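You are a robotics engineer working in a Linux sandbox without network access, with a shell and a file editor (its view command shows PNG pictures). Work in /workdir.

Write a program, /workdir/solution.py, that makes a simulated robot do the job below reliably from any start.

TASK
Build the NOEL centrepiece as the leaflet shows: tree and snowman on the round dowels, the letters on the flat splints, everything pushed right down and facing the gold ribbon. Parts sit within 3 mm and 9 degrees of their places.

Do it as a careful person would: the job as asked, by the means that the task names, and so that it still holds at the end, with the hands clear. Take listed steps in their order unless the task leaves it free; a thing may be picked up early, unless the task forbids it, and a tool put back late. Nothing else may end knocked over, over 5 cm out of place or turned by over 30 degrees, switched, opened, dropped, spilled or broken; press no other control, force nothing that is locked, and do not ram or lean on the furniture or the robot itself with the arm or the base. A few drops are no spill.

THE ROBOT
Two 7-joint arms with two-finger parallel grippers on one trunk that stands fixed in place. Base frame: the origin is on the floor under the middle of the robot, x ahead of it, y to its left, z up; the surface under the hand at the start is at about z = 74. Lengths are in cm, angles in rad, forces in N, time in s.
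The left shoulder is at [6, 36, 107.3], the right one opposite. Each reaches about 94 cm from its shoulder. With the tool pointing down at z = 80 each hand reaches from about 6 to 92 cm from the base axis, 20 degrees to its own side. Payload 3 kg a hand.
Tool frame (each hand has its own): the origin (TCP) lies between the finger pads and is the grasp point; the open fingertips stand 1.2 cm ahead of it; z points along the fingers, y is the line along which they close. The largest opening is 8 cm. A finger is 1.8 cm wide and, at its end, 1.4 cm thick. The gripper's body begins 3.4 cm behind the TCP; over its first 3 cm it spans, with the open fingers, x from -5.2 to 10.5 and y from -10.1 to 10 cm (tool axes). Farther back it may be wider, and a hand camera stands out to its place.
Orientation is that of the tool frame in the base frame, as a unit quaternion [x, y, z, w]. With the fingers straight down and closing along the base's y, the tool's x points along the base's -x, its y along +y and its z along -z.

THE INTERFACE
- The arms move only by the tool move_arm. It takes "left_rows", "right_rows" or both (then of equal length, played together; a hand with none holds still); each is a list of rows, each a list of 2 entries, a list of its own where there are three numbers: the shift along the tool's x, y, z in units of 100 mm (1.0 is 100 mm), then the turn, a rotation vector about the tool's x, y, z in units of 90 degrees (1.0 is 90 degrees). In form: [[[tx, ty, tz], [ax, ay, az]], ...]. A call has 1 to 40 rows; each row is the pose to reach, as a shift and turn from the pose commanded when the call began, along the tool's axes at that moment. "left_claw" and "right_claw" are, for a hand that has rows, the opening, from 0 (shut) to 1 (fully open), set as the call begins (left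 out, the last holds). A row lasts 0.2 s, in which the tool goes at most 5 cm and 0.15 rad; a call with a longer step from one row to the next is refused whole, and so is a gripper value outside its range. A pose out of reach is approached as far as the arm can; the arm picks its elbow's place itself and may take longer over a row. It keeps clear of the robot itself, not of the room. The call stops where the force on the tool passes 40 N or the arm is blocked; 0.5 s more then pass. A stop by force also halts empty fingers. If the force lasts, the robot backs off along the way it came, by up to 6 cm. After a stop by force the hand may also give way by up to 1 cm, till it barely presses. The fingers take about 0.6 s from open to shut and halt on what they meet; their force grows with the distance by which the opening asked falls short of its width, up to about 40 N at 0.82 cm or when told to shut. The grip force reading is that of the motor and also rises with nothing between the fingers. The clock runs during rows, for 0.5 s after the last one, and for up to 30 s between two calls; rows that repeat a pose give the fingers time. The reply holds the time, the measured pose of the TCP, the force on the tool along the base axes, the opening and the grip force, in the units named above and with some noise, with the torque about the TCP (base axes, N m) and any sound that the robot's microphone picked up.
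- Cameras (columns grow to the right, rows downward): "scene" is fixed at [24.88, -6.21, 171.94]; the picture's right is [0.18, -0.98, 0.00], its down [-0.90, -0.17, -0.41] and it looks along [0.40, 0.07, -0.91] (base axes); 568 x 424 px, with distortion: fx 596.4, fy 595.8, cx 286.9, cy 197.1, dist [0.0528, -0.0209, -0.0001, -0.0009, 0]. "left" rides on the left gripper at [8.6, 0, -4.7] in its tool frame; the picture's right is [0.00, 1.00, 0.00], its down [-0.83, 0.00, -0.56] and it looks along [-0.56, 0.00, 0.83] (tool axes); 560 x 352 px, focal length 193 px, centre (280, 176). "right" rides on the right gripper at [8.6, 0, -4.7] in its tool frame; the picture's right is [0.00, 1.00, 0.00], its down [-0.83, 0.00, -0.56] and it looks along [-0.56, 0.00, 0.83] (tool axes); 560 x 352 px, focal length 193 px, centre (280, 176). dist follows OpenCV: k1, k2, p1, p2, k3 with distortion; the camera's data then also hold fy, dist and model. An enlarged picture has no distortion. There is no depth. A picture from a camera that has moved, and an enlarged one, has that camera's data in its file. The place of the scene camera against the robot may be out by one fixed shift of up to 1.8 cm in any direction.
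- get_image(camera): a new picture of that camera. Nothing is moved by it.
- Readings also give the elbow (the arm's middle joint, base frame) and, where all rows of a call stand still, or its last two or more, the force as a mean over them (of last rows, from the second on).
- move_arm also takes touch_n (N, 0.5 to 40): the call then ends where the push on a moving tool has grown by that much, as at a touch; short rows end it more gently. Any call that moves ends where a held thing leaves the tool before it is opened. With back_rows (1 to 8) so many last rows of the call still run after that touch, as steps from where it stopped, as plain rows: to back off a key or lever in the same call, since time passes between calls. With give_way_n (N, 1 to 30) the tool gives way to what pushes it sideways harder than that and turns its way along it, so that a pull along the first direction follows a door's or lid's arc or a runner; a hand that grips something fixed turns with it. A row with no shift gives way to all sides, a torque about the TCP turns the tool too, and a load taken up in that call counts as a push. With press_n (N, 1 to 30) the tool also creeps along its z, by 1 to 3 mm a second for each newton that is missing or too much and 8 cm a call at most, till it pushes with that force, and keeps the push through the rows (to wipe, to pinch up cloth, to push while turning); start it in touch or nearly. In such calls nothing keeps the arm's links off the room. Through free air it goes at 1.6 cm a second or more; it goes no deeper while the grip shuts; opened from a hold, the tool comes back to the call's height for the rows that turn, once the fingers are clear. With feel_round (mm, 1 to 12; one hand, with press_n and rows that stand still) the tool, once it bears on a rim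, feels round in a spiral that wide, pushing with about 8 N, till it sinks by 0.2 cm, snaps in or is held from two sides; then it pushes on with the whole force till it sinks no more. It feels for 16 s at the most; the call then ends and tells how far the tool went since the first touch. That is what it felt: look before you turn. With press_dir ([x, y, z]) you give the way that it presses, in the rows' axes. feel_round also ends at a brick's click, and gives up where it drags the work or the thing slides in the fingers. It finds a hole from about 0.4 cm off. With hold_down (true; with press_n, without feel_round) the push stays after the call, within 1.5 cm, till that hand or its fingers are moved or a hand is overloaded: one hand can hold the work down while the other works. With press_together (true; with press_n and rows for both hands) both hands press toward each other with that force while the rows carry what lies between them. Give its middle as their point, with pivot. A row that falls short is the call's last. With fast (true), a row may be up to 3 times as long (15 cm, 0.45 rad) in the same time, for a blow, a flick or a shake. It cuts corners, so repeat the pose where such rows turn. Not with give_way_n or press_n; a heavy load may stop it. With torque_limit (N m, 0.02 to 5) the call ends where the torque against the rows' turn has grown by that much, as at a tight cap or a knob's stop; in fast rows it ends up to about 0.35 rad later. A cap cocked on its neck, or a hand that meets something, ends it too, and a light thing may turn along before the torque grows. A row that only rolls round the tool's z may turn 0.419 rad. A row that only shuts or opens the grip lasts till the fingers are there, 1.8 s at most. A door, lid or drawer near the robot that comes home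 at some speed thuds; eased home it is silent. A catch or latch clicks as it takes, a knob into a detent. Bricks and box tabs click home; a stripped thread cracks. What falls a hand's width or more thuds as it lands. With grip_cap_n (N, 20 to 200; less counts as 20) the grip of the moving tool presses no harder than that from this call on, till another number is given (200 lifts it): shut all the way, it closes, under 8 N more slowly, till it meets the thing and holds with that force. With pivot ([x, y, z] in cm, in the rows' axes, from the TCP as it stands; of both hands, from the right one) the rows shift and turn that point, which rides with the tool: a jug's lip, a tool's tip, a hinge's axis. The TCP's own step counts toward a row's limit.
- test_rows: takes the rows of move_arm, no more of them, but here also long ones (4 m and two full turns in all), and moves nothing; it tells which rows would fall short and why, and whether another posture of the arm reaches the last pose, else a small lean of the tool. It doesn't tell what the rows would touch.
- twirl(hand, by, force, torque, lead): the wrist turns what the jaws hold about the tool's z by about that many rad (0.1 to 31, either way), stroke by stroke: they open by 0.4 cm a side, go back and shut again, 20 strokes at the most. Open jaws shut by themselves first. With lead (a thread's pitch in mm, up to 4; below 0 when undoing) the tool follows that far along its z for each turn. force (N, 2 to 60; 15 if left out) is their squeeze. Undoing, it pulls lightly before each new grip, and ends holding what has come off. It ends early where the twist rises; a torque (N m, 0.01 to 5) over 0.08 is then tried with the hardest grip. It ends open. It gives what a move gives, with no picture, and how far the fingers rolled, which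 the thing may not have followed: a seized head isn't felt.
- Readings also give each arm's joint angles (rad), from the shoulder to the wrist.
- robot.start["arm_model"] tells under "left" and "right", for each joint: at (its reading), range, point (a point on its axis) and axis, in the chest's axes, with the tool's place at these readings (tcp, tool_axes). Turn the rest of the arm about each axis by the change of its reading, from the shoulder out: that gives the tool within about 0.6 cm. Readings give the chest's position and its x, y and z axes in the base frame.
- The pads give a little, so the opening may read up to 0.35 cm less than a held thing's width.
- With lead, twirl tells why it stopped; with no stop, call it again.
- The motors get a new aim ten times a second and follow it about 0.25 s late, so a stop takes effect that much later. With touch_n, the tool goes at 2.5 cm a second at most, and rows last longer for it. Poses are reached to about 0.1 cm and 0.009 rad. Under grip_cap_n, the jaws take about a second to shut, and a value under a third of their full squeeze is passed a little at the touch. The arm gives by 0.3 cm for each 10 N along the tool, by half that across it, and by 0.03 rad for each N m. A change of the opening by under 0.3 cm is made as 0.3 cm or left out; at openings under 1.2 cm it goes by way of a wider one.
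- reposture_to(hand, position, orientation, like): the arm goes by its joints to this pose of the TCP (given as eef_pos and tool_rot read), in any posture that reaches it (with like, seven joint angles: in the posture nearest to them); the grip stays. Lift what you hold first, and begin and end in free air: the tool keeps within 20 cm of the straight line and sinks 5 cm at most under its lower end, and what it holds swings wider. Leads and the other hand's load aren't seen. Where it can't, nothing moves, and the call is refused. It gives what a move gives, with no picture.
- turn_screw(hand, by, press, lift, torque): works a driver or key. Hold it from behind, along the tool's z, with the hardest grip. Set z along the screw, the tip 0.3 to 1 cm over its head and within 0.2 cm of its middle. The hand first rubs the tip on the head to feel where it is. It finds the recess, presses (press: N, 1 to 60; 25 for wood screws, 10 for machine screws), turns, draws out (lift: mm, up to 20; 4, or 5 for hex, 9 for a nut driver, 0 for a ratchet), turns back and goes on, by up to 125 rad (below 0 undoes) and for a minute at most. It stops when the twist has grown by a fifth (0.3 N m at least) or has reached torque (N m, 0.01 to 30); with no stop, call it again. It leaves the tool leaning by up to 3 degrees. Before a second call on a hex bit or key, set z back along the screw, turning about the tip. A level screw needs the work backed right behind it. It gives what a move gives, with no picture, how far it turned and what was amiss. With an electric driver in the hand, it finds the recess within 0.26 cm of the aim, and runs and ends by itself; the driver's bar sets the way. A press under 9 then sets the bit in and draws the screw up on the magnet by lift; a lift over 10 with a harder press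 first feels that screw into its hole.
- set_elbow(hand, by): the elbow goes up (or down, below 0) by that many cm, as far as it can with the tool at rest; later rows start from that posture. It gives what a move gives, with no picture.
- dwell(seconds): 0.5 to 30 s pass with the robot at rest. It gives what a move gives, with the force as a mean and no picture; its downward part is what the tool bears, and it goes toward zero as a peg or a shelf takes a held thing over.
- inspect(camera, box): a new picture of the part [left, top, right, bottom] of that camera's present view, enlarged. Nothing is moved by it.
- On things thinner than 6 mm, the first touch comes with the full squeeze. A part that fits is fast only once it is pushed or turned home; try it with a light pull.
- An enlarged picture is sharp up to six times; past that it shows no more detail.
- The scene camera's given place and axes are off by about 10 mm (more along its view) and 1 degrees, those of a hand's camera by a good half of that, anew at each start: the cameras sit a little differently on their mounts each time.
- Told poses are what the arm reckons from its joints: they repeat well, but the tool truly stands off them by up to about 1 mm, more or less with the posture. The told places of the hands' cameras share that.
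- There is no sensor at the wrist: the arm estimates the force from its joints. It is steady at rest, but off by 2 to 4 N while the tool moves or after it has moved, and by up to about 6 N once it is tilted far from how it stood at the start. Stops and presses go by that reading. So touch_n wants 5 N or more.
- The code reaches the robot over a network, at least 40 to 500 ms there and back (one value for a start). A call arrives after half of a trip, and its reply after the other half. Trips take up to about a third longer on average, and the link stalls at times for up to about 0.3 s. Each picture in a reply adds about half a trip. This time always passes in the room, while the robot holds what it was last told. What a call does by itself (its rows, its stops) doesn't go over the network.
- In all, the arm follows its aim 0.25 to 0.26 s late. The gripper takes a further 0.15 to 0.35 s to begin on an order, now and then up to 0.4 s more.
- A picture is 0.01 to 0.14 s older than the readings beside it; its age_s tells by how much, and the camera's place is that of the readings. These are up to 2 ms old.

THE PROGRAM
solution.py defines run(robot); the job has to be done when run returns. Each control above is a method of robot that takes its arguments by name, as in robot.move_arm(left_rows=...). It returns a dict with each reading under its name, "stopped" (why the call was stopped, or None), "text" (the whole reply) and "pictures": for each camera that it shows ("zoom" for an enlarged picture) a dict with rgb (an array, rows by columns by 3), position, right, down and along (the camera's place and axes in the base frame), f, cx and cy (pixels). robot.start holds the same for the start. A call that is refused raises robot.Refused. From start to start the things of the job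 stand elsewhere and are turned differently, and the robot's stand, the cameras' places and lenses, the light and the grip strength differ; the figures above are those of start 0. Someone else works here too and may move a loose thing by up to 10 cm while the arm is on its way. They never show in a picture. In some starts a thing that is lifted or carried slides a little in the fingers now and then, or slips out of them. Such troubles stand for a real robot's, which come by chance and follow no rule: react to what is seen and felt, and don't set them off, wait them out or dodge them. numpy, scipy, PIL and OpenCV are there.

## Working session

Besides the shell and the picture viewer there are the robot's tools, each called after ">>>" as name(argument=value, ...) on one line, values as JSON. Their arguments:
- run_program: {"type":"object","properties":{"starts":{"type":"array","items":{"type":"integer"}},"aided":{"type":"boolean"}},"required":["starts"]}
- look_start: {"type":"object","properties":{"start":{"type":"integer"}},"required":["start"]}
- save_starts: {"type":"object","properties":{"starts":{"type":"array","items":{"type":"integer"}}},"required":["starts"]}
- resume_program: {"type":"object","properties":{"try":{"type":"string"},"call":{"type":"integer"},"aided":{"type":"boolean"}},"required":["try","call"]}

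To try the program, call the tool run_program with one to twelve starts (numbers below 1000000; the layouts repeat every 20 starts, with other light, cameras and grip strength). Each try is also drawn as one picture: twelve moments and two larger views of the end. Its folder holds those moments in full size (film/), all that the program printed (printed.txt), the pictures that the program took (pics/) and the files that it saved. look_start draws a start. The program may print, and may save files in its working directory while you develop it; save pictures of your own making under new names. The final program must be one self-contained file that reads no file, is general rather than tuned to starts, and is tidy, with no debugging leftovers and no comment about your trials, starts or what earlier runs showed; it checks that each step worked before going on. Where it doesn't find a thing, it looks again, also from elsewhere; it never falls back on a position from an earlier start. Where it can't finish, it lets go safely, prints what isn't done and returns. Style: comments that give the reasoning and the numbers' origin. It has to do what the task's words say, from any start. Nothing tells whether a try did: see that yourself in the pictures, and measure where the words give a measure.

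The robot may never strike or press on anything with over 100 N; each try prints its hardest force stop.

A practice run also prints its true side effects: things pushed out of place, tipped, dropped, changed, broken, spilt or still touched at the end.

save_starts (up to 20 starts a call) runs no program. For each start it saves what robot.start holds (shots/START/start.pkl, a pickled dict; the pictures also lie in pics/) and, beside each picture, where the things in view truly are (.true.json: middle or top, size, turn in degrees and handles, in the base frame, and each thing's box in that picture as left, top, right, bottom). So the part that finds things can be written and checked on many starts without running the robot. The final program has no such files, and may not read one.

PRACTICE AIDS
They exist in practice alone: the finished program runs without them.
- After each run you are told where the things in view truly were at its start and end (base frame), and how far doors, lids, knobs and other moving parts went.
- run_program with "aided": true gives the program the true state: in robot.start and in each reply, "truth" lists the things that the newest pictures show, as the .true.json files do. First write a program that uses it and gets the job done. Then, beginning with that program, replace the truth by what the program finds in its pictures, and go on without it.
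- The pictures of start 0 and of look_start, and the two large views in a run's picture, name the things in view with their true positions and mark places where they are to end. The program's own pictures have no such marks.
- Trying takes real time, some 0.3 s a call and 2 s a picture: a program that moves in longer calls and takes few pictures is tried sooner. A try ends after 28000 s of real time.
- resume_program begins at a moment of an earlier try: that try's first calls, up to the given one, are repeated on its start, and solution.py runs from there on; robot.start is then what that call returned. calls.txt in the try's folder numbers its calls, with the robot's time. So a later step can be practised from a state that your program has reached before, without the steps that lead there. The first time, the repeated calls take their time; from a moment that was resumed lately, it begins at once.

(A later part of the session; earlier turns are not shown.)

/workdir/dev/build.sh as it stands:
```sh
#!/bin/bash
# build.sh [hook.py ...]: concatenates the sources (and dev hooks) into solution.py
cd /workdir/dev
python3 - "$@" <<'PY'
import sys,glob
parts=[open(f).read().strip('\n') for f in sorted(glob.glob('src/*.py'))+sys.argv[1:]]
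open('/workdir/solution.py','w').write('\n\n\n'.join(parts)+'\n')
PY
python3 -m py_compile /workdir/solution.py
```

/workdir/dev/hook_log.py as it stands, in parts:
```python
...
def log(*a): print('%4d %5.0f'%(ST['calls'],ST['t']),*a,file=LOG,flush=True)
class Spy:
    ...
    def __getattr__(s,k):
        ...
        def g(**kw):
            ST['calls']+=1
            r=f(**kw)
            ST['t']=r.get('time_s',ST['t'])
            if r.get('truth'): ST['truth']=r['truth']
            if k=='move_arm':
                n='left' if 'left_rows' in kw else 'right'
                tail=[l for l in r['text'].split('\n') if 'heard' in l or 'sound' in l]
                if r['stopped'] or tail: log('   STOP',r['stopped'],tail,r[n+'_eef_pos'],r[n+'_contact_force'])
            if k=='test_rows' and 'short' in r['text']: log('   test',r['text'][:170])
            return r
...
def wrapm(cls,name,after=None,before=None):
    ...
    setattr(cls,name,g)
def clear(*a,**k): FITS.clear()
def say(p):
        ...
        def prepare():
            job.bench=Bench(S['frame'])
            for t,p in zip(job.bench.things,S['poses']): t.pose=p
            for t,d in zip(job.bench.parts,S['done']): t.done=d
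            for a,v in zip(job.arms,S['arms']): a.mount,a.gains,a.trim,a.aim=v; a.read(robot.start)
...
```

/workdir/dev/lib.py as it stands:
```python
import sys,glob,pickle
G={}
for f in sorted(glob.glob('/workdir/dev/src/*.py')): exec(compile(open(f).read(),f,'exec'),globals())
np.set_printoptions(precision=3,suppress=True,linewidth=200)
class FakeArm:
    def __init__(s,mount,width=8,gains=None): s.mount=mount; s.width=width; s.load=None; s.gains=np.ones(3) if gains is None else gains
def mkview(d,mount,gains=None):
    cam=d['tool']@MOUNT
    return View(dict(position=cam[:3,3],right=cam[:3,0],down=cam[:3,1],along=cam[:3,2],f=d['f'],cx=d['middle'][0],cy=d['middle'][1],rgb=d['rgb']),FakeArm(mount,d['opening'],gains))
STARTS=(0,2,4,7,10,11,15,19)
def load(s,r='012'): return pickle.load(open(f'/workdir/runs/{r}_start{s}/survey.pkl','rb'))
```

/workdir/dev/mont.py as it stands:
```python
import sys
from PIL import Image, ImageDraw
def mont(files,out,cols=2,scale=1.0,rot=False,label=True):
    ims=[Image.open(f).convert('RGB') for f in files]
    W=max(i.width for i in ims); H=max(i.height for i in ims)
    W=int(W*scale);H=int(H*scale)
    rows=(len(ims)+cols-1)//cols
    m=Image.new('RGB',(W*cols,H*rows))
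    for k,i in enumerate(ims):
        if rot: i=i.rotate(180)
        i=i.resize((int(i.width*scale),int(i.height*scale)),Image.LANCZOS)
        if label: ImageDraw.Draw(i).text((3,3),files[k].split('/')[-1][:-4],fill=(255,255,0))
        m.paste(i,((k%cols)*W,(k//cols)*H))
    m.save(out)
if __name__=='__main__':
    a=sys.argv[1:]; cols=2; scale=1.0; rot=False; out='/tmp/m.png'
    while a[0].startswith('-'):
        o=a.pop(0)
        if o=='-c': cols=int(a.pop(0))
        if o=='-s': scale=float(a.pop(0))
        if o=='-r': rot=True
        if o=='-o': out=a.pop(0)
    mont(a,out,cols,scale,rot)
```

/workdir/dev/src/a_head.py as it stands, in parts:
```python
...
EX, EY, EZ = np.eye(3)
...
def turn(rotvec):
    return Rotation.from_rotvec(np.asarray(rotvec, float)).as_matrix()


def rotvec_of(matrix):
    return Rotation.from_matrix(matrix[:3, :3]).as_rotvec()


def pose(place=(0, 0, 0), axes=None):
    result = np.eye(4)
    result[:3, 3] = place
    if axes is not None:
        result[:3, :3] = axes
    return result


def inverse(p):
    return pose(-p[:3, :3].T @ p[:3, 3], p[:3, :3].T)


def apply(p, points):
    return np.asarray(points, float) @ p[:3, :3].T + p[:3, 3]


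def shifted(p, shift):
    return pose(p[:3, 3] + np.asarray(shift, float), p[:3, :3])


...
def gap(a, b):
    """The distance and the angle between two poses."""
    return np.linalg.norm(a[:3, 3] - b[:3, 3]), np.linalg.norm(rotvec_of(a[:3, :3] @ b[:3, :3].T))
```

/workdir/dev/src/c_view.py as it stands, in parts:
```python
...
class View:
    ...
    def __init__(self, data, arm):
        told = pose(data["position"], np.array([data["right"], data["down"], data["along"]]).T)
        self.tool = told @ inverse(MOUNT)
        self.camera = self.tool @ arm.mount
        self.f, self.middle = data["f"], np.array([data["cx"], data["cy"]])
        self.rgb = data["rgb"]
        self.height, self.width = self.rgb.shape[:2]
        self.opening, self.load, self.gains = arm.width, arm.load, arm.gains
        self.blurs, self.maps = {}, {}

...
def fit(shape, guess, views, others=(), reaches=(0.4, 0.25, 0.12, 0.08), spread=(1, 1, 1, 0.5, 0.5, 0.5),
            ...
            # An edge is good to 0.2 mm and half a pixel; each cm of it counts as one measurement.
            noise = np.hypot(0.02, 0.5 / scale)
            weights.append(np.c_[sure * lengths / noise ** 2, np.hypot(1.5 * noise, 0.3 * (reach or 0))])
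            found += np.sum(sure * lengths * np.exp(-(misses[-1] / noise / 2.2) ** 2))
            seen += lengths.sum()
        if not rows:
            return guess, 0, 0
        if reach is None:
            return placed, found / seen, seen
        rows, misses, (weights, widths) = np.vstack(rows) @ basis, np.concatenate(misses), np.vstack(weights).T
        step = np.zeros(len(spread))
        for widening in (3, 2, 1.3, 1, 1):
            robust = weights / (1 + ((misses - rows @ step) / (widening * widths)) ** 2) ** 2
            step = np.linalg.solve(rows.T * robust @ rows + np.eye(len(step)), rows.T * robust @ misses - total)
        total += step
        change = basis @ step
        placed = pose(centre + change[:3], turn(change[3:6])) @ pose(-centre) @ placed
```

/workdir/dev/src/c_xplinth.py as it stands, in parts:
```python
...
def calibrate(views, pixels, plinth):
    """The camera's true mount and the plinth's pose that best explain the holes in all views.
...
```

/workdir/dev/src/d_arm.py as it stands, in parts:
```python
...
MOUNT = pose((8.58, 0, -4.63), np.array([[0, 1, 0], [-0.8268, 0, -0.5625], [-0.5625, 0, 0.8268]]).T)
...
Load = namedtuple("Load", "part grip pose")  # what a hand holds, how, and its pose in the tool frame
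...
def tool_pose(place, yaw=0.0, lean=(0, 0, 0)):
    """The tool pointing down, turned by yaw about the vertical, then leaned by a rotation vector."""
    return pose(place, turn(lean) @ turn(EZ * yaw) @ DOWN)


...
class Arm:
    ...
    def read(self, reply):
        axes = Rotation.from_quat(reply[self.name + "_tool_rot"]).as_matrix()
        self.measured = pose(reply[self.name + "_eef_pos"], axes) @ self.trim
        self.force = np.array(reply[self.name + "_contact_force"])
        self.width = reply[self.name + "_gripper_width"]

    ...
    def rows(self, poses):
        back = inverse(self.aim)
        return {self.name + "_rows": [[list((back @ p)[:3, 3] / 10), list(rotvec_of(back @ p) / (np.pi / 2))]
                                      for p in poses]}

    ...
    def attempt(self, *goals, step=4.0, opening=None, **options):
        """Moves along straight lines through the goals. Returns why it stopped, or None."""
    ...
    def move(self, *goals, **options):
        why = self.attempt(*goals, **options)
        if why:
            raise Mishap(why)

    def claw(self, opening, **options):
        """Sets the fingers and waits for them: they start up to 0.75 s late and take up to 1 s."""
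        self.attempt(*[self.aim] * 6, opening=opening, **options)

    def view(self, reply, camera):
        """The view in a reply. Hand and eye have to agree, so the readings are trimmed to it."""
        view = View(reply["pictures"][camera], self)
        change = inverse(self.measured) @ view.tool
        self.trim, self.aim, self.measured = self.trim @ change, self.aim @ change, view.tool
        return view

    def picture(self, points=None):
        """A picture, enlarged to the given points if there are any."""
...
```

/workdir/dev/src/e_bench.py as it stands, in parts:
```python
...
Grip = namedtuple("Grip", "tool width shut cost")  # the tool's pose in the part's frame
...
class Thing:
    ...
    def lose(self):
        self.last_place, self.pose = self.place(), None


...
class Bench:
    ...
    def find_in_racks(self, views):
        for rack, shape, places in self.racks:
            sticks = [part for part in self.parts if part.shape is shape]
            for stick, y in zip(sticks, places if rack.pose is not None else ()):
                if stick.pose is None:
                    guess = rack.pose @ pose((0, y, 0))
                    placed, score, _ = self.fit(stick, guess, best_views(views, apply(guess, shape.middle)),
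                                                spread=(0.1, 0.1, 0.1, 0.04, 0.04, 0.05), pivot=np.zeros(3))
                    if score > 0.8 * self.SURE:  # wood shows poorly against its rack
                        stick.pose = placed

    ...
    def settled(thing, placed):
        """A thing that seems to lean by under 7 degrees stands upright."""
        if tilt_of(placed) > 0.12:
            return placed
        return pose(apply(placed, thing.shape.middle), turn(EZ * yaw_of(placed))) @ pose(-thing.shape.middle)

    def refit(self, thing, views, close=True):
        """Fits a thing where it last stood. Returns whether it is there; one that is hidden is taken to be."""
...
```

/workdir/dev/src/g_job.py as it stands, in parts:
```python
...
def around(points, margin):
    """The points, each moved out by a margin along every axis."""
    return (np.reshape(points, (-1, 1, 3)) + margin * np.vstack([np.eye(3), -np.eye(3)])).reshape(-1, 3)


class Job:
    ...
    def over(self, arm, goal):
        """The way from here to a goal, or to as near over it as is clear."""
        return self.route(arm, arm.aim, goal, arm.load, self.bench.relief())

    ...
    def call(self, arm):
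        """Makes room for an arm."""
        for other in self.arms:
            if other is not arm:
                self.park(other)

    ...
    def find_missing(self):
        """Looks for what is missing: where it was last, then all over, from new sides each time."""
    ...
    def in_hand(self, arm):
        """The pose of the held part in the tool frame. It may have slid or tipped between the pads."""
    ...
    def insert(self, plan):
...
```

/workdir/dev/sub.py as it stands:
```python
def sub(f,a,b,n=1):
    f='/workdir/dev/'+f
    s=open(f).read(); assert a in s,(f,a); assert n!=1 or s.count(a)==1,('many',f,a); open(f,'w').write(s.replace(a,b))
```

View /workdir/runs/020_start4/film.png

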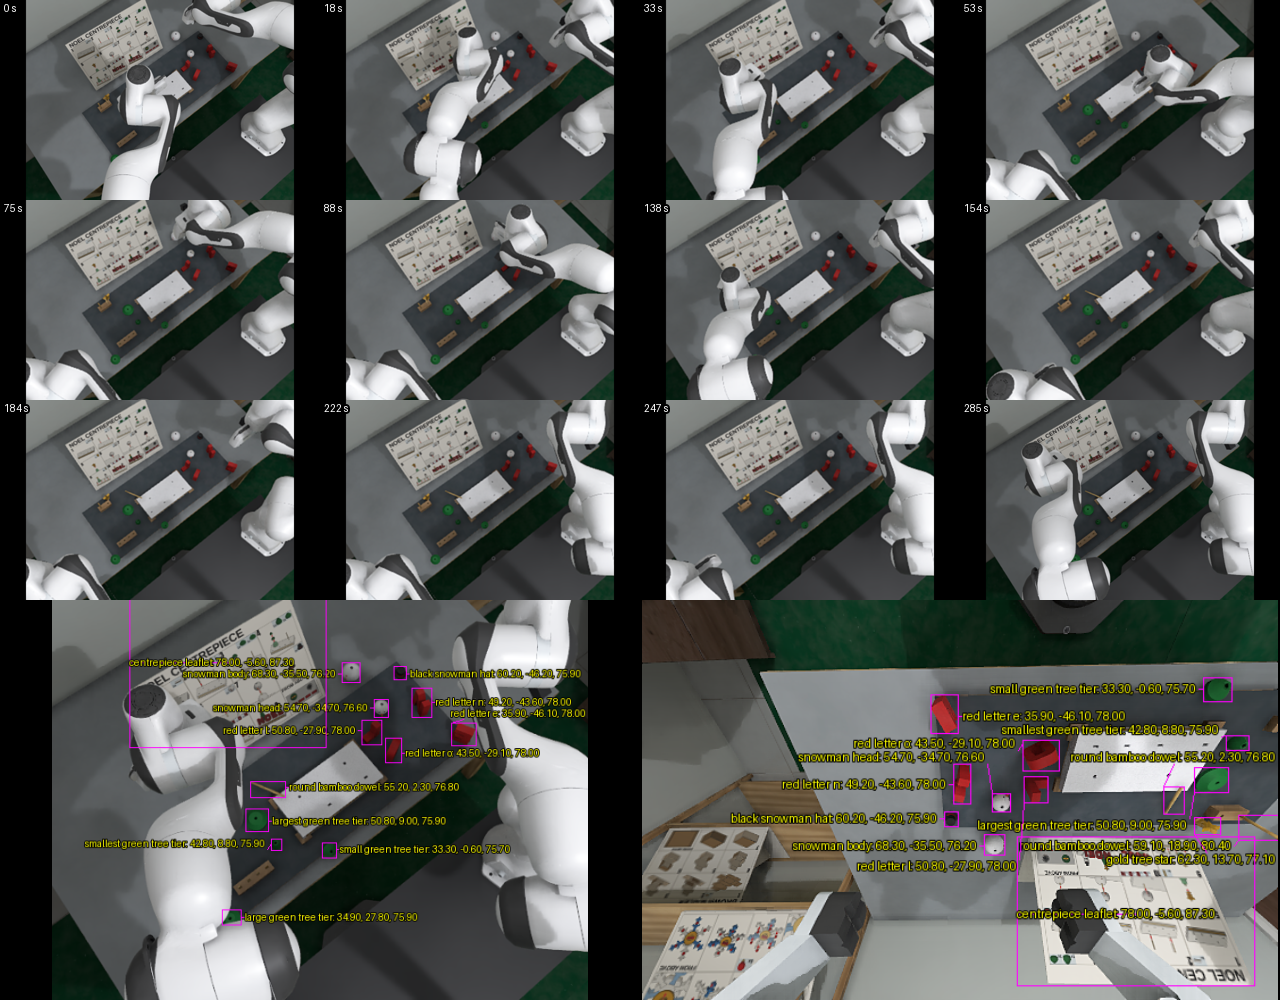

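```bash
cd /workdir/dev
python3 - <<'E'
from sub import sub
sub('src/a_head.py','def inverse(p):','''def squared(p):
    """The pose with its axes made square again, after rounding or many products."""
    return pose(p[:3, 3], turn(rotvec_of(p)))


def inverse(p):''')
sub('src/c_view.py','self.tool = told @ inverse(MOUNT)','self.tool = squared(told @ inverse(MOUNT))')
sub('src/d_arm.py','self.trim, self.aim, self.measured = self.trim @ change, self.aim @ change, view.tool','self.trim, self.aim, self.measured = squared(self.trim @ change), squared(self.aim @ change), view.tool')
sub('src/c_view.py','return placed, found / seen, seen','return squared(placed), found / seen, seen')
sub('src/e_bench.py','if stick.pose is None:','if stick.pose is None and stick.last_place is None:')
sub('hook_log.py','def clear(*a','''def pl(s,r,poses,**o):
    if r: log('   play',r,'miss %.2f %.3f'%gap(poses[-1],s.measured),'trim',s.trim[:3,3])
wrapm(Arm,'play',pl)
def clear(*a''')
E
./build.sh hook_log.py; echo /workdir/runs/020_start4/state_00.pkl > resume.txt
```

```text
(no output)
```

>>> run_program(starts=[4])

```text
start 4: the program ran to its end; ended at 618 s after 431 calls; force stops 2, the hardest at 40 N; side effects: none; picture: runs/021_start4/film.png
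truly, at the start (base frame, cm): round bamboo dowel middle [59.1, 18.9, 80.4], turned -90.0 degrees; round bamboo dowel middle [59.1, 15.0, 80.4], turned -90.0 degrees; flat bamboo splint middle [39.3, 21.8, 76.5], turned -90.0 degrees; flat bamboo splint middle [39.3, 19.2, 76.5], turned -90.0 degrees; largest green tree tier middle [50.8, 9.0, 75.9], turned -90.0 degrees; large green tree tier middle [34.9, 27.8, 75.9], turned 79.0 degrees; small green tree tier middle [33.3, -0.6, 75.7], turned -169.0 degrees; smallest green tree tier middle [42.8, 8.8, 75.9], turned -90.0 degrees; gold tree star middle [62.3, 13.7, 77.1], turned 97.0 degrees; snowman body middle [68.3, -35.5, 76.2], turned -165.0 degrees; snowman head middle [54.7, -34.7, 76.6], turned -124.0 degrees; black snowman hat middle [60.2, -46.2, 75.9], turned 101.0 degrees; red letter n middle [49.2, -43.6, 78.0], turned 164.0 degrees; red letter o middle [43.5, -29.1, 78.0], turned -63.0 degrees; red letter e middle [35.9, -46.1, 78.0], turned 28.0 degrees; red letter l middle [50.8, -27.9, 78.0], turned 93.0 degrees
truly, at the end (base frame, cm): round bamboo dowel middle [48.4, -2.9, 81.1], turned -118.0 degrees; round bamboo dowel middle [48.5, -17.1, 81.0], turned -120.0 degrees; flat bamboo splint middle [39.3, 19.2, 76.5], turned -90.0 degrees; flat bamboo splint middle [39.3, 16.6, 76.5], turned -90.0 degrees; flat bamboo splint middle [39.3, 14.0, 76.5], turned -90.0 degrees; largest green tree tier middle [48.4, -2.8, 78.7], turned -101.0 degrees; large green tree tier middle [48.4, -2.8, 80.7], turned -63.0 degrees; small green tree tier middle [48.4, -2.9, 82.7], turned -13.0 degrees; smallest green tree tier middle [48.4, -3.0, 84.7], turned -106.0 degrees; gold tree star middle [62.3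, 13.7, 77.1], turned 97.0 degrees; snowman body middle [68.3, -35.5, 76.2], turned -165.0 degrees; snowman head middle [54.7, -34.7, 76.6], turned -124.0 degrees; black snowman hat middle [60.2, -46.2, 75.9], turned 101.0 degrees; red letter n middle [49.2, -43.6, 78.0], turned 164.0 degrees; red letter o middle [43.5, -29.1, 78.0], turned -63.0 degrees; red letter e middle [35.9, -46.1, 78.0], turned 28.0 degrees
the largest tier: stopped in row 7 (left hand): the held thing left the tool; the commanded pose is now the measured one
the largest tier: it is not in the hand
the small tier: stopped in row 1 (left hand): the held thing left the tool; the commanded pose is now the measured one
the star: there is no room for a grip
the star: there is no room for a grip
the star: there is no room for a grip
the star: there is no room for a grip
the star: there is no room for a grip
the star: there is no room for a grip
the star: there is no room for a grip
the star: there is no room for a grip
the star: there is no room for a grip
the star: there is no room for a grip
Not done: the star, the body, the head, the hat, the O's splint, the N's splint, the E's splint, the L's splint, the N, the L, the O, the E
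```

```bash
cd /workdir/runs/021_start4; cut -c1-220 log.txt | sed 's/the commanded pose is now the measured one//' | grep -v "refit.*True" | head -120
```

```text
  26    30 calib left [45.88 -9.95 77.57]
  72    72 calib right [ 45.9  -10.06  77.61]
  96    88 find: missing [] found  cpu 57
  96    88 == BUILD 0 the tree's dowel
  98   123 PICK the tree's dowel left cost 1.02 w 0.6 open 2.0 at [0.  0.  8.8] from [59.1 18.9 80.2] yaw -60 to [48.4 -2.8 75.5] yaw -90 lean [ 0. -0.] rise 0.00
 109   139    hand w 0.54 rel [0.03 0.01 0.02] [-0.1  1.3  0.1] [3] sc 0.90 seen 16 n 1 z 87.77 F [ 1.1  0.8 -0.1]
 115   144    sight [0.03 0.08 0.  ] 
 117   146    hand w 0.54 rel [0.   0.01 0.04] [0.  1.3 0.4] [4] sc 0.99 seen 16 n 1 z 90.70 F [0.8 0.2 0.4]
 119   148    hand w 0.54 rel [0.01 0.02 0.04] [0.1 1.3 0.4] [5] sc 0.98 seen 16 n 1 z 88.02 F [0.8 0.3 1. ]
 122   153    hand w 0.54 rel [0.   0.01 0.01] [ 0.3 -1.3  0.1] [6] sc 0.99 seen 14 n 1 z 86.13 F [ 1.4 -0.1  0.6]
 122   153    lower 0.14 lat [-0.01 -0.47]
 124   155    hand w 0.54 rel [-0.03  0.01  0.01] [ 0.4 -1.4  0.3] [7] sc 0.98 seen 11 n 1 z 84.56 F [ 1.3 -1.5  1.2]
 124   155    lower 0.06 lat [ 0.05 -0.19]
 132   165   examine the tree's dowel (array([-0.06,  0.1 , -0.  ]), 'yaw -30.4 tilt 1.8') [8] sc 0.93 seen 37
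 132   165 == BUILD 1 the snowman's dowel
 133   165 PICK the snowman's dowel left cost 1.14 w 0.6 open 2.0 at [0.  0.  8.8] from [59.1 15.  80.2] yaw -61 to [ 48.4 -17.2  75.5] yaw -90 lean [ 0. -0.] rise 0.00
 144   182    hand w 0.54 rel [0.02 0.02 0.01] [ 0.1 -0.1 -0.2] [11] sc 0.97 seen 16 n 1 z 87.82 F [0.2 0.  0. ]
 150   188    sight [0.09 0.15 0.  ] 
 152   190    hand w 0.54 rel [0.07 0.02 0.02] [ 0.1 -0.5 -0.3] [12] sc 0.94 seen 16 n 1 z 90.70 F [ 0.5 -0.1  0.7]
 154   192    hand w 0.54 rel [0.04 0.02 0.05] [ 0.1 -0.5  0.1] [13] sc 0.94 seen 16 n 1 z 87.94 F [0.7 0.9 1. ]
 157   196    hand w 0.54 rel [0.02 0.03 0.04] [ 0.3 -2.8  0.1] [14] sc 0.90 seen 14 n 1 z 86.01 F [ 0.6 -0.2  1.3]
 157   196    lower -0.01 lat [-0.  -0.5]
 159   198    hand w 0.54 rel [0.01 0.02 0.04] [ 0.5 -4.8  0.2] [15] sc 0.95 seen 11 n 1 z 84.56 F [0.  0.2 2.5]
 159   198    lower 0.04 lat [ 0.02 -0.53]
 167   209   examine the snowman's dowel (array([ 0.11,  0.  , -0.04]), 'yaw -29.5 tilt 1.6') [16] sc 0.94 seen 37
 167   209 == BUILD 2 the largest tier
 168   209 PICK the largest tier left cost 1.42 w 5.6 open 7.0 at [0.  0.  1.1] from [50.8  9.  75.7] yaw -76 to [48.4 -2.8 77.6] yaw -75 lean [ 0. -0.] rise 4.24
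 176   223    STOP stopped in row 5 (left hand): the held thing left the tool;  [] [50.79, 9.01, 76.19] [1.1, 1.8, 0.0]
 176   223    play stopped in row 5 (left hand): the held thing left the tool;  miss 0.20 0.008 trim [ 0.01  0.01 -0.01]
 177   225    STOP stopped in row 7 (left hand): the held thing left the tool;  [] [50.77, 9.01, 79.17] [0.3, 0.2, -0.3]
 177   225    play stopped in row 7 (left hand): the held thing left the tool;  miss 0.03 0.002 trim [ 0.01  0.01 -0.01]
 177   225   MISHAP pick stopped in row 7 (left hand): the held thing left the tool; 
 178   226    STOP stopped in row 3 (left hand): the held thing left the tool;  [] [50.78, 9.01, 79.16] [0.3, 0.2, -0.5]
 178   226    play stopped in row 3 (left hand): the held thing left the tool;  miss 0.01 0.000 trim [ 0.01  0.01 -0.01]
 204   248 find: missing [] found [('the largest tier', [50.8, 9.1, 75.8], 0)] cpu 2
 205   248 PICK the largest tier left cost 1.42 w 5.6 open 7.0 at [0.  0.  1.1] from [50.8  9.1 75.8] yaw -74 to [48.4 -2.8 77.6] yaw -75 lean [ 0. -0.] rise 4.24
 215   268    hand w 4.5  [22] sc 0.07 seen 22 n 12 z 79.25 F [ 0.3  1.4 -0.9]
 215   268   MISHAP in_hand it is not in the hand
 215   268   MISHAP pick it is not in the hand
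 217   270    hand w 4.5  [23] sc 0.08 seen 22 n 12 z 79.26 F [ 0.1  1.4 -0.8]
 217   270   MISHAP in_hand it is not in the hand
 243   292 find: missing [] found [('the largest tier', [52.8, 13.8, 75.8], 0)] cpu 2
 244   292 PICK the largest tier left cost 1.43 w 5.6 open 7.0 at [0.  0.  1.1] from [52.8 13.8 75.8] yaw -31 to [48.4 -2.8 77.6] yaw -75 lean [ 0. -0.] rise 4.24
 251   308    STOP stopped in row 4 (left hand): the held thing left the tool;  [] [52.8, 13.75, 76.26] [-1.0, 0.6, 0.5]
 251   308    play stopped in row 4 (left hand): the held thing left the tool;  miss 0.07 0.004 trim [0.   0.06 0.02]
 254   311    hand w 4.43 rel [-0.03  0.04 -0.01] [ 0.   0.1 -1.1] [27] sc 0.96 seen 22 n 1 z 79.24 F [0.8 1.4 0.7]
 260   316    sight [ 0.13  0.16 -0.  ] [28] sc 0.97 seen 14 d [0.19 0.08 0.  ] r [-0.6  1.6  0.1] n1
 262   318    hand w 4.43 rel [-0.03  0.03 -0.01] [-0.   0.1 -0.6] [29] sc 0.95 seen 21 n 1 z 91.74 F [0.9 1.  1.2]
 264   320    hand w 4.43 rel [-0.03  0.03 -0.01] [-0.   0.1 -1.2] [30] sc 0.97 seen 22 n 1 z 88.96 F [0.4 0.6 0. ]
 267   324    hand w 4.46 rel [-0.04  0.03 -0.16] [-0.  -0.1 -0.8] [31] sc 0.97 seen 21 n 1 z 87.21 F [0.8 0.  3.2]
 267   324    lower 0.28 lat [0.01 0.02]
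 269   328    hand w 5.33 rel [-0.28  0.05 -0.14] [-1.   5.1  0.6] [32] sc 0.71 seen 20 n 1 z 83.07 F [0.6 0.8 1. ]
 269   328    lower -0.03 lat [ 0.13 -0.17]
 277   338   examine the largest tier (array([0.08, 0.18, 0.02]), 'yaw -44.7 tilt 0.1') [33] sc 0.93 seen 52
 277   338 == BUILD 3 the large tier
 278   338    test left hand would fall short: row 10, 11 (row 10: joint 7 at its end (1 is at the shoulder); short by 0.9 cm and 0.698 rad; another posture of the arm reaches the last pose
 279   338    test left hand would fall short: row 11, 12 (row 11: joint 7 at its end (1 is at the shoulder); short by 0.4 cm and 0.454 rad; another posture of the arm reaches the last pose
 280   338    test left hand would fall short: row 10, 11 (row 10: joint 7 at its end (1 is at the shoulder); short by 0.8 cm and 0.716 rad; another posture of the arm reaches the last pose
 281   338    test left hand would fall short: row 10, 11 (row 10: joint 7 at its end (1 is at the shoulder); short by 0.6 cm and 0.436 rad; another posture of the arm reaches the last pose
 282   338    test left hand would fall short: row 11, 12 (row 11: joint 7 at its end (1 is at the shoulder); short by 0.7 cm and 0.716 rad; another posture of the arm reaches the last pose
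 283   338    test left hand would fall short: row 11, 12 (row 11: joint 7 at its end (1 is at the shoulder); short by 0.4 cm and 0.454 rad; another posture of the arm reaches the last pose
 284   338 PICK the large tier left cost 1.40 w 4.6 open 6.0 at [0.  0.  1.1] from [34.9 27.9 75.8] yaw -19 to [48.4 -2.8 79.6] yaw -150 lean [  6. -10.] rise 2.21
 289   352    STOP stopped in row 9 (left hand): the force on the tool passed its limit at 40 N (the readings are from after the stop);  [] [34.92, 27.79, 76.25] [0.4, 1.1, 1.4]
 289   352    play stopped in row 9 (left hand): the force on the tool passed its limit at 40 N (the readings are from after the stop);  miss 0.07 0.007 trim [-0.01  0.   -0.05]
 291   353    STOP stopped in row 1 (left hand): the force on the tool passed its limit at 40 N (the readings are from after the stop);  [] [34.9, 27.79, 76.26] [0.7, 1.1, 0.9]
 291   353    play stopped in row 1 (left hand): the force on the tool passed its limit at 40 N (the readings are from after the stop);  miss 0.02 0.004 trim [-0.01  0.    0.  ]
 294   357    hand w 3.53 rel [0.28 0.03 0.1 ] [-0.2  0.4  0.4] [36] sc 0.94 seen 21 n 1 z 79.21 F [-0.1  1.6  0.7]
 300   365    sight [ 0.09  0.12 -0.01] [37] sc 0.98 seen 17 d [-0.07 -0.06 -0.01] r [-0.1  0.3  0. ] n1
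 302   367    hand w 3.53 rel [0.3  0.03 0.09] [-0.2  0.4  0.3] [38] sc 0.94 seen 21 n 1 z 91.73 F [0.1 0.5 0. ]
 304   369    hand w 3.53 rel [0.32 0.03 0.09] [-0.2  0.6  0.4] [39] sc 0.91 seen 22 n 1 z 88.93 F [ 1.6  0.1 -0.3]
 307   373    hand w 3.53 rel [ 0.38  0.04 -0.14] [ 0.3  1.8 -0.2] [40] sc 0.91 seen 21 n 1 z 87.15 F [ 0.7 -0.2  2.5]
 307   373    lower 0.29 lat [ 0.01 -0.11]
 309   378    hand w 4.39 rel [ 0.42  0.03 -0.2 ] [-0.1  3.7  0.2] [41] sc 0.91 seen 18 n 1 z 82.92 F [0.  0.9 3. ]
 309   378    lower 0.10 lat [ 0.04 -0.1 ]
 317   390   examine the large tier (array([0.06, 0.04, 0.05]), 'yaw -5.0 tilt 0.2') [42] sc 0.89 seen 47
 317   390 == BUILD 4 the small tier
 319   397    test right hand would fall short: row 12, 13 (row 12: joint 7 at its end (1 is at the shoulder); short by 0.1 cm and 0.227 rad; another posture of the arm reaches the last pos
 320   397    test right hand would fall short: row 11, 12 (row 11: joint 7 at its end (1 is at the shoulder); short by 0.5 cm and 0.82 rad; another posture of the arm reaches the last pose
 321   397    test left hand would fall short: row 11, 12 (row 11: joint 7 at its end (1 is at the shoulder); short by 0.5 cm and 0.942 rad; another posture of the arm reaches the last pose
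 322   397 PICK the small tier left cost 1.74 w 3.6 open 5.0 at [0.  0.  1.4] from [33.2 -0.6 75.6] yaw -2 to [48.4 -2.8 81.6] yaw -150 lean [ 12. -21.] rise 0.00
 329   410    STOP stopped in row 7 (left hand): the held thing left the tool;  [] [33.05, -0.64, 76.14] [0.5, 0.0, 0.0]
 329   410    play stopped in row 7 (left hand): the held thing left the tool;  miss 0.15 0.004 trim [-0.01  0.03  0.01]
 330   410    STOP stopped in row 1 (left hand): the held thing left the tool;  [] [33.05, -0.62, 76.46] [0.9, 0.2, 0.1]
 330   410    play stopped in row 1 (left hand): the held thing left the tool;  miss 2.68 0.002 trim [-0.01  0.03  0.01]
 330   410   MISHAP pick stopped in row 1 (left hand): the held thing left the tool; 
 332   412    hand w 2.63 rel [ 0.23  0.03 -0.27] [-0.   2.4 -0.3] [45] sc 0.88 seen 18 n 1 z 78.39 F [1.7 1.  0. ]
 336   419    hand w 2.63 rel [ 0.27  0.03 -0.28] [ 0.1  2.6 -0.2] [46] sc 0.94 seen 18 n 1 z 81.60 F [ 1.7 -0.2 -1.2]
 338   423    STOP stopped in row 6 (left hand): the force on the tool changed by as much as was asked; the commanded pose now lies on the row's line, as far along as the tool got [] [47.79, 20.96, 76.36] [0.2, -1.0, -0.
 338   423    play stopped in row 6 (left hand): the force on the tool changed by as much as was asked; the commanded pose now lies on the row's line, as far along as the tool got miss 0.38 0.005 trim [-0.01 -0.01 -0.02]
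 339   423    hand w 2.63 rel [ 0.28  0.03 -0.28] [ 0.1  2.6 -0.1] [47] sc 0.94 seen 18 n 1 z 76.35 F [ 0.2 -1.  -0.1]
 339   423    lower 0.34 lat [ 0.08 -0.04]
 343   429 PICK the small tier left cost 0.94 w 3.6 open 5.0 at [0.  0.  1.1] from [47.9 21.  75.8] yaw -60 to [48.4 -2.8 81.6] yaw -90 lean [ 0. -0.] rise 0.24
 353   447    hand w 2.66 rel [0.04 0.04 0.01] [0.1 0.2 0.1] [50] sc 0.95 seen 15 n 1 z 79.22 F [0.8 1.8 0. ]
 359   453    sight [ 0.01 -0.16 -0.01] [51] sc 0.98 seen 17 d [-0.01 -0.18 -0.  ] r [ 1.  -0.8  0.1] n1
 361   455    hand w 2.66 rel [0.03 0.03 0.01] [0.1 0.2 0.1] [52] sc 0.92 seen 15 n 1 z 91.92 F [1.2 0.  1.3]
 363   457    hand w 2.66 rel [0.04 0.03 0.01] [0.  0.2 0. ] [53] sc 0.93 seen 15 n 1 z 89.05 F [0.7 0.7 0.8]
 366   461    hand w 2.66 rel [0.04 0.04 0.  ] [0.3 0.4 0. ] [54] sc 0.93 seen 15 n 1 z 87.35 F [0.3 1.  4.8]
 366   461    lower 0.27 lat [ 0.02 -0.11]
 368   466    hand w 3.64 rel [ 0.07  0.02 -0.01] [ 0.1  0.4 -0.2] [55] sc 0.92 seen 14 n 1 z 83.29 F [0.6 1.7 0.2]
 368   466    lower 0.08 lat [-0.04 -0.07]
 376   476   examine the small tier (array([-0.02, -0.02,  0.04]), 'yaw 108.9 tilt 0.3') [56] sc 0.92 seen 38
 376   476 == BUILD 5 the smallest tier
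 377   476 PICK the smallest tier left cost 1.13 w 2.6 open 4.0 at [0.  0.  1.1] from [42.8  8.9 75.8] yaw -76 to [48.4 -2.8 83.6] yaw -90 lean [ 0. -0.] rise 0.00
 387   493    hand w 1.66 rel [-0.1   0.05  0.03] [-0.4  2.3  0.3] [59] sc 0.85 seen 9 n 1 z 79.29 F [0.3 1.2 0.5]
 393   498    sight [-0.05 -0.13 -0.03] [60] sc 0.97 seen 13 d [-0.03  0.04 -0.01] r [ 0.1 -0.3  0.2] n1
 395   500    hand w 1.66 rel [-0.1   0.05  0.03] [-0.4  2.3  0.3] [61] sc 0.79 seen 9 n 1 z 91.95 F [0.4 0.1 0.4]
 397   502    hand w 1.66 rel [-0.11  0.05  0.03] [-0.4  2.3  0.3] [62] sc 0.84 seen 9 n 1 z 89.09 F [-1.   1.   0.1]
 400   507    hand w 2.59 rel [-0.11  0.01  0.04] [-0.6  1.9  0.3] [63] sc 0.90 seen 10 n 1 z 87.16 F [0.2 0.6 1.2]
 400   507    lower 0.06 lat [-0.01 -0.04]
 402   510    hand w 2.59 rel [-0.09  0.01  0.02] [-0.7  1.3 -0.1] [64] sc 0.90 seen 9 n 1 z 85.05 F [1.8 1.1 1.8]
 402   510    lower 0.14 lat [ 0.03 -0.07]
 410   520   examine the smallest tier (array([-0.02, -0.07,  0.09]), 'yaw -15.3 tilt 0.4') [65] sc 0.88 seen 25
 410   520 == BUILD 6 the star
 410   520   MISHAP next_step there is no room for a grip
 412   531   MISHAP next_step there is no room for a grip
 414   541   MISHAP next_step there is no room for a grip
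 416   551   MISHAP next_step there is no room for a grip
 418   560   MISHAP next_step there is no room for a grip
 420   570   MISHAP next_step there is no room for a grip
 422   579   MISHAP next_step there is no room for a grip
```

```bash
cd /workdir/runs/021_start4; ls ov | grep jpg | head -70 | tr '\n' ' '; python3 /workdir/dev/mont.py -c 3 -s 0.9 -o /tmp/a.png ov/005*.jpg ov/006*.jpg ov/007*.jpg ov/013*.jpg ov/014*.jpg ov/015*.jpg ov/022*.jpg ov/031*.jpg ov/032*.jpg
```

```text
001_refit_tree_dowel.jpg 002_refit_tree_dowel.jpg 003_hand_tree_dowel.jpg 004_hand_tree_dowel.jpg 005_hand_tree_dowel.jpg 006_hand_tree_dowel.jpg 007_hand_tree_dowel.jpg 008_exam_tree_dowel.jpg 009_refit_snowman_dowel.jpg 010_refit_snowman_dowel.jpg 011_hand_snowman_dowel.jpg 012_hand_snowman_dowel.jpg 013_hand_snowman_dowel.jpg 014_hand_snowman_dowel.jpg 015_hand_snowman_dowel.jpg 016_exam_snowman_dowel.jpg 017_refit_largest_tier.jpg 018_refit_largest_tier.jpg 020_refit_largest_tier.jpg 021_refit_largest_tier.jpg 022_hand_largest_tier.jpg 023_hand_largest_tier.jpg 025_refit_largest_tier.jpg 026_refit_largest_tier.jpg 027_hand_largest_tier.jpg 028_peg_tree_dowel.jpg 029_hand_largest_tier.jpg 030_hand_largest_tier.jpg 031_hand_largest_tier.jpg 032_hand_largest_tier.jpg 033_exam_largest_tier.jpg 034_refit_large_tier.jpg 035_refit_large_tier.jpg 036_hand_large_tier.jpg 037_peg_tree_dowel.jpg 038_hand_large_tier.jpg 039_hand_large_tier.jpg 040_hand_large_tier.jpg 041_hand_large_tier.jpg 042_exam_large_tier.jpg 043_refit_small_tier.jpg 044_refit_small_tier.jpg 045_hand_small_tier.jpg 046_hand_small_tier.jpg 047_hand_small_tier.jpg 048_refit_small_tier.jpg 049_refit_small_tier.jpg 050_hand_small_tier.jpg 051_peg_tree_dowel.jpg 052_hand_small_tier.jpg 053_hand_small_tier.jpg 054_hand_small_tier.jpg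 055_hand_small_tier.jpg 056_exam_small_tier.jpg 057_refit_smallest_tier.jpg 058_refit_smallest_tier.jpg 059_hand_smallest_tier.jpg 060_peg_tree_dowel.jpg 061_hand_smallest_tier.jpg 062_hand_smallest_tier.jpg 063_hand_smallest_tier.jpg 064_hand_smallest_tier.jpg 065_exam_smallest_tier.jpg 
```

View /tmp/a.png

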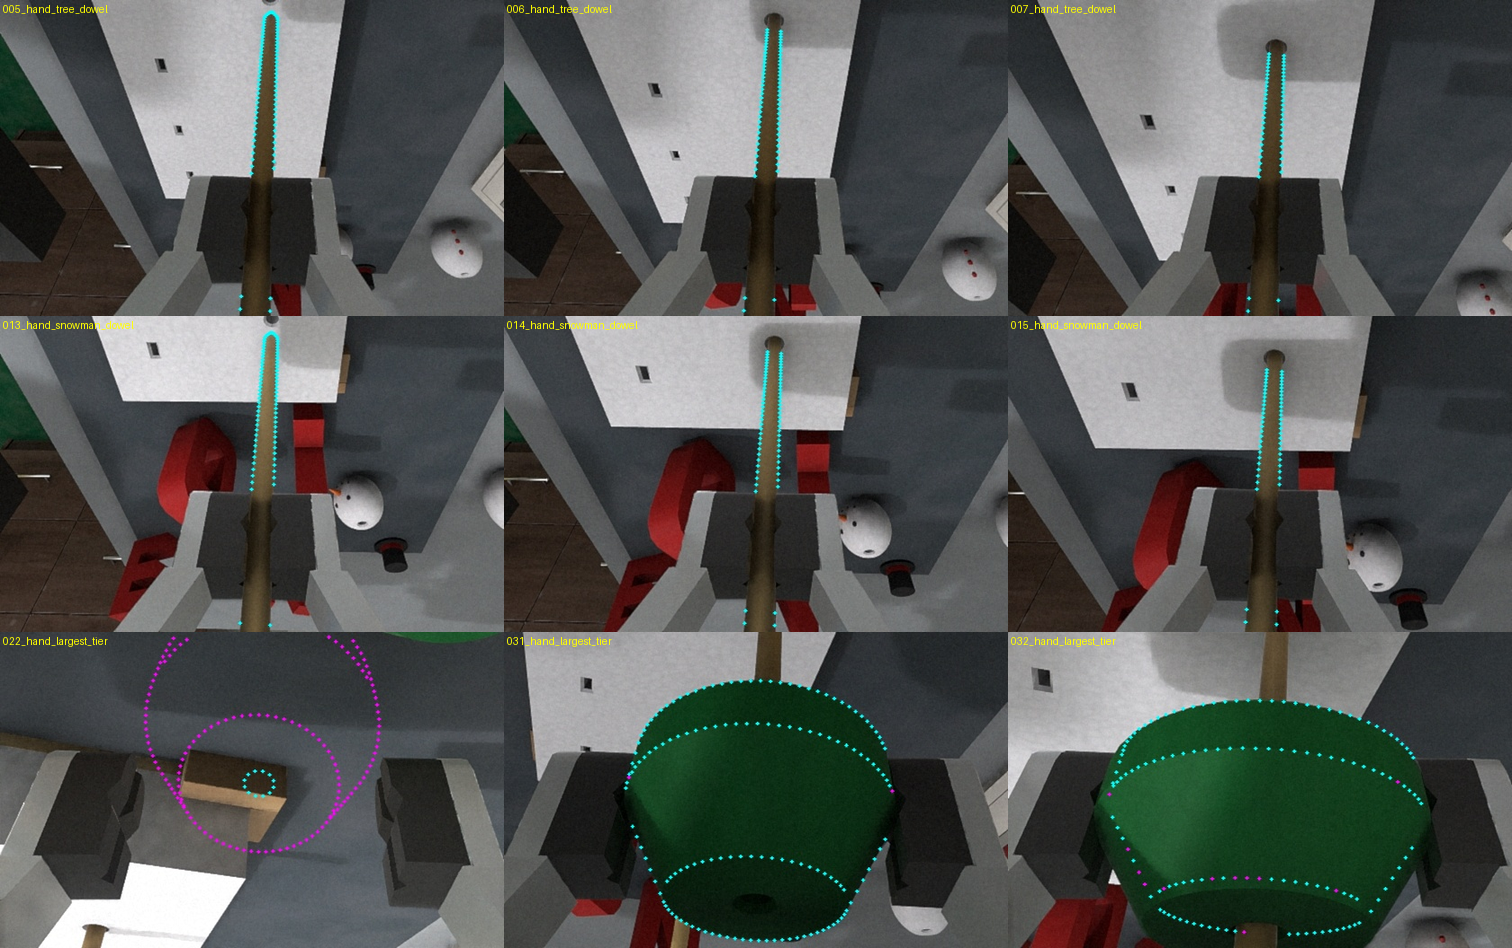

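```bash
cd /workdir/dev; cat > /tmp/z.py <<'E'
import sys; sys.path.insert(0,'/workdir/dev')
from lib import *
Z=[]
for r,ss in (('012',STARTS),('018',(0,1,3,11,14,17))):
  for s in ss:
    D=load(s,r); row=[]
    for h in ('left','right'):
        c=D['cal'][h]; vs=[mkview(v,MOUNT) for v in c['views']]
        m,p,miss=calibrate(vs,c['pix'],c['plinth']); row+=[p[2,3]-77.7, m[2,3]-MOUNT[2,3]]
    Z.append(row)
Z=np.array(Z); print(Z[:,::2].T); print(Z[:,::2].mean(),Z[:,::2].std(), np.corrcoef(Z[:,::2].ravel(),Z[:,1::2].ravel())[0,1],Z[:,1::2].mean(),Z[:,1::2].std())
E
python3 /tmp/z.py; python3 - <<'E'
import pickle
for k in (2,6):
    S=pickle.load(open(f'/workdir/runs/021_start4/state_{k:02d}.pkl','rb')); print(k,S['call'])
E
```

```text
[[-0.079 -0.088 -0.091 -0.128 -0.146 -0.088 -0.126 -0.025 -0.073 -0.093 -0.164 -0.077 -0.135 -0.152]
 [-0.042 -0.058 -0.009 -0.013  0.003 -0.035 -0.006 -0.038  0.037 -0.075  0.021 -0.04  -0.05   0.007]]
-0.06298943955699901 0.053734370906932054 0.05217029145603281 -0.012100896779002565 0.5967393163970833
2 167
6 410
```

```bash
cd /workdir/dev; cat > hook_foam.py <<'E'
def work(self):
    self.prepare(); b=self.bench; L,R=self.arms
    def trial(arm,part,yaw,z,w,squash,cap=200,ramp=None):
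        self.call(arm)
        if part.pose is None: self.find_missing()
        g=Grip(inverse(part.pose)@tool_pose(apply(part.pose,EZ*(z+0.3)),yaw),w,w-squash,0)
        arm.move(*self.over(arm,shifted(part.pose@g.tool,EZ*6)),opening=w+1.2)
        vs=[arm.picture(around(apply(part.pose,part.shape.corners),1.5))]
        if not b.refit(part,vs): return
        part.pose=b.settled(part,part.pose); p0=part.pose
        arm.move(shifted(part.pose@g.tool,EZ*1.5),); arm.move(part.pose@g.tool,step=0.3)
        out=[]
        def st():
            r=arm.robot.move_arm(**arm.rows([arm.aim]*2),**kw); arm.read(r)
            out.append('%.2f/%.0f%s'%(arm.width,r[arm.name+'_grasp_force'],'!' if r['stopped'] else ''))
        kw={arm.name+'_claw':max(w-squash,0)/8,'grip_cap_n':cap}; st(); kw={}; st(); st()
        arm.load=Load(part,g,inverse(g.tool)); part.lose()
        why=arm.attempt(shifted(arm.aim,EZ*2),step=0.5); out.append('lift'+('!' if why else '')); st()
        try:
            arm.move(shifted(arm.aim,(1.5,0,0)),shifted(arm.aim,(-1.5,0,0)),arm.aim); st()
            h=self.in_hand(arm); rel=(h@g.tool@pose(EZ*.3))[:3,3]-EZ*.3
            out.append('rel %s %s'%(rel,np.degrees(rotvec_of(h@g.tool)).round(0)))
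            arm.attempt(shifted(p0,EZ*0.15)@inverse(h),step=0.5); arm.claw(w+0.8); part.pose=p0
        except Mishap as e: out.append('LOST '+str(e)[-30:]); arm.claw(w+1.2)
        arm.load=None; arm.attempt(shifted(arm.aim,EZ*5))
        print(part.name[4:],'z',z,'sq',squash,' '.join(out))
    P={p.name[4:]:p for p in b.parts}
    for z,sq in ((1.25,.4),(1.25,.6),(1.25,.8),(1.45,.4),(1.45,.6),(1.45,.8),(1.25,1.0)): trial(L,P['largest tier'],-1.3,z,5.6,sq)
    for z,sq in ((1.25,.4),(1.25,.6),(1.25,.8),(1.45,.6)): trial(L,P['large tier'],-0.5,z,4.6,sq)
    for sq in (.5,.8,1.1,1.4): trial(R,P['body'],0,2.28,5.0,sq)
    for sq in (.5,.8,1.1,1.4): trial(R,P['head'],-0.6,1.78,3.9,sq)
Job.work=work
E
python3 - <<'E'
from sub import sub
sub('hook_log.py',"log('   STOP',r['stopped'],tail","log('   STOP',(r['stopped'] or '').split(';')[0][11:],tail")
sub('hook_log.py',"if r: log('   play',r,","if r and 'short' in r: log('   play',r,")
E
./build.sh hook_log.py hook_foam.py; echo /workdir/runs/021_start4/state_02.pkl > resume.txt
```

```text
(no output)
```

>>> resume_program(try="021_start4", call=167)

```text
start 4: the program crashed; ended at 376 s after 121 calls; force stops 0; side effects: none; picture: runs/022_start4/film.png
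truly, at the start (base frame, cm): round bamboo dowel middle [59.1, 18.9, 80.4], turned -90.0 degrees; round bamboo dowel middle [59.1, 15.0, 80.4], turned -90.0 degrees; flat bamboo splint middle [39.3, 21.8, 76.5], turned -90.0 degrees; flat bamboo splint middle [39.3, 19.2, 76.5], turned -90.0 degrees; largest green tree tier middle [50.8, 9.0, 75.9], turned -90.0 degrees; large green tree tier middle [34.9, 27.8, 75.9], turned 79.0 degrees; small green tree tier middle [33.3, -0.6, 75.7], turned -169.0 degrees; smallest green tree tier middle [42.8, 8.8, 75.9], turned -90.0 degrees; gold tree star middle [62.3, 13.7, 77.1], turned 97.0 degrees; snowman body middle [68.3, -35.5, 76.2], turned -165.0 degrees; snowman head middle [54.7, -34.7, 76.6], turned -124.0 degrees; black snowman hat middle [60.2, -46.2, 75.9], turned 101.0 degrees; red letter n middle [49.2, -43.6, 78.0], turned 164.0 degrees; red letter o middle [43.5, -29.1, 78.0], turned -63.0 degrees; red letter e middle [35.9, -46.1, 78.0], turned 28.0 degrees; red letter l middle [50.8, -27.9, 78.0], turned 93.0 degrees
truly, at the end (base frame, cm): round bamboo dowel middle [48.5, -2.7, 81.0], turned -120.0 degrees; round bamboo dowel middle [48.5, -17.2, 81.1], turned -120.0 degrees; flat bamboo splint middle [39.3, 21.8, 76.5], turned -90.0 degrees; flat bamboo splint middle [39.3, 19.2, 76.5], turned -90.0 degrees; largest green tree tier middle [51.8, 8.9, 75.9], turned -74.0 degrees; large green tree tier middle [34.9, 27.9, 75.9], turned 75.0 degrees; small green tree tier middle [33.3, -0.6, 75.7], turned -169.0 degrees; smallest green tree tier middle [42.8, 8.8, 75.9], turned -90.0 degrees; gold tree star middle [62.3, 13.7, 77.1], turned 97.0 degrees; snowman body middle [68.3, -35.5, 76.2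], turned -165.0 degrees; snowman head middle [54.7, -34.7, 76.6], turned -124.0 degrees; black snowman hat middle [60.2, -46.2, 75.9], turned 101.0 degrees; red letter n middle [49.2, -43.6, 78.0], turned 164.0 degrees; red letter o middle [43.5, -29.1, 78.0], turned -63.0 degrees; red letter e middle [35.9, -46.1, 78.0], turned 28.0 degrees; red letter l middle [50.8, -27.9, 78.0], turned 93.0 degrees
largest tier z 1.25 sq 0.4 4.97/3! 4.61/1 4.50/6 lift 5.22/2 5.22/2 rel [0.11 0.02 0.05] [ 0. -0. -2.]
largest tier z 1.25 sq 0.6 4.75/4! 4.43/9 4.64/2 lift 4.97/2 4.97/2 rel [0.1  0.03 0.1 ] [ 0.  0. -1.]
largest tier z 1.25 sq 0.8 4.61/3! 4.21/9 4.75/1 lift 4.75/2 4.75/2 rel [-0.24  0.03  0.08] [ 0.  1. -1.]
largest tier z 1.45 sq 0.4 5.22/1 5.22/0 5.18/1 lift 5.22/1 5.22/0 rel [0.08 0.03 0.08] [ 0.  0. -1.]
largest tier z 1.45 sq 0.6 4.36/7! 5.00/1 5.00/1 lift 5.00/1 5.00/1 rel [0.07 0.03 0.09] [ 0.  0. -0.]
largest tier z 1.45 sq 0.8 4.18/7! 4.75/3 4.75/1 lift 4.75/2 4.75/1 rel [0.06 0.03 0.08] [ 0.  0. -0.]
largest tier z 1.25 sq 1.0 4.50/3! 4.46/4 4.46/3 lift 4.46/3 4.46/3 rel [0.02 0.04 0.03] [ 1.  0. -0.]
large tier z 1.25 sq 0.4 4.00/3! 4.00/4 3.60/8 lift 4.21/0 4.21/0 rel [0.33 0.07 1.65] [-0. 20.  0.]
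Traceback (most recent call last):
  File "solution.py", line 1691, in run
    job.work()
    ~~~~~~~~^^
  File "solution.py", line 1723, in work
    for z,sq in ((1.25,.4),(1.25,.6),(1.25,.8),(1.45,.6)): trial(L,P['large tier'],-0.5,z,4.6,sq)
                                                           ~~~~~^^^^^^^^^^^^^^^^^^^^^^^^^^^^^^^^^
  File "solution.py", line 1701, in trial
    arm.move(*self.over(arm,shifted(part.pose@g.tool,EZ*6)),opening=w+1.2)
    ~~~~~~~~^^^^^^^^^^^^^^^^^^^^^^^^^^^^^^^^^^^^^^^^^^^^^^^^^^^^^^^^^^^^^^
  File "solution.py", line 816, in move
    raise Mishap(why)
<run_path>.Mishap: the arm fell short
```

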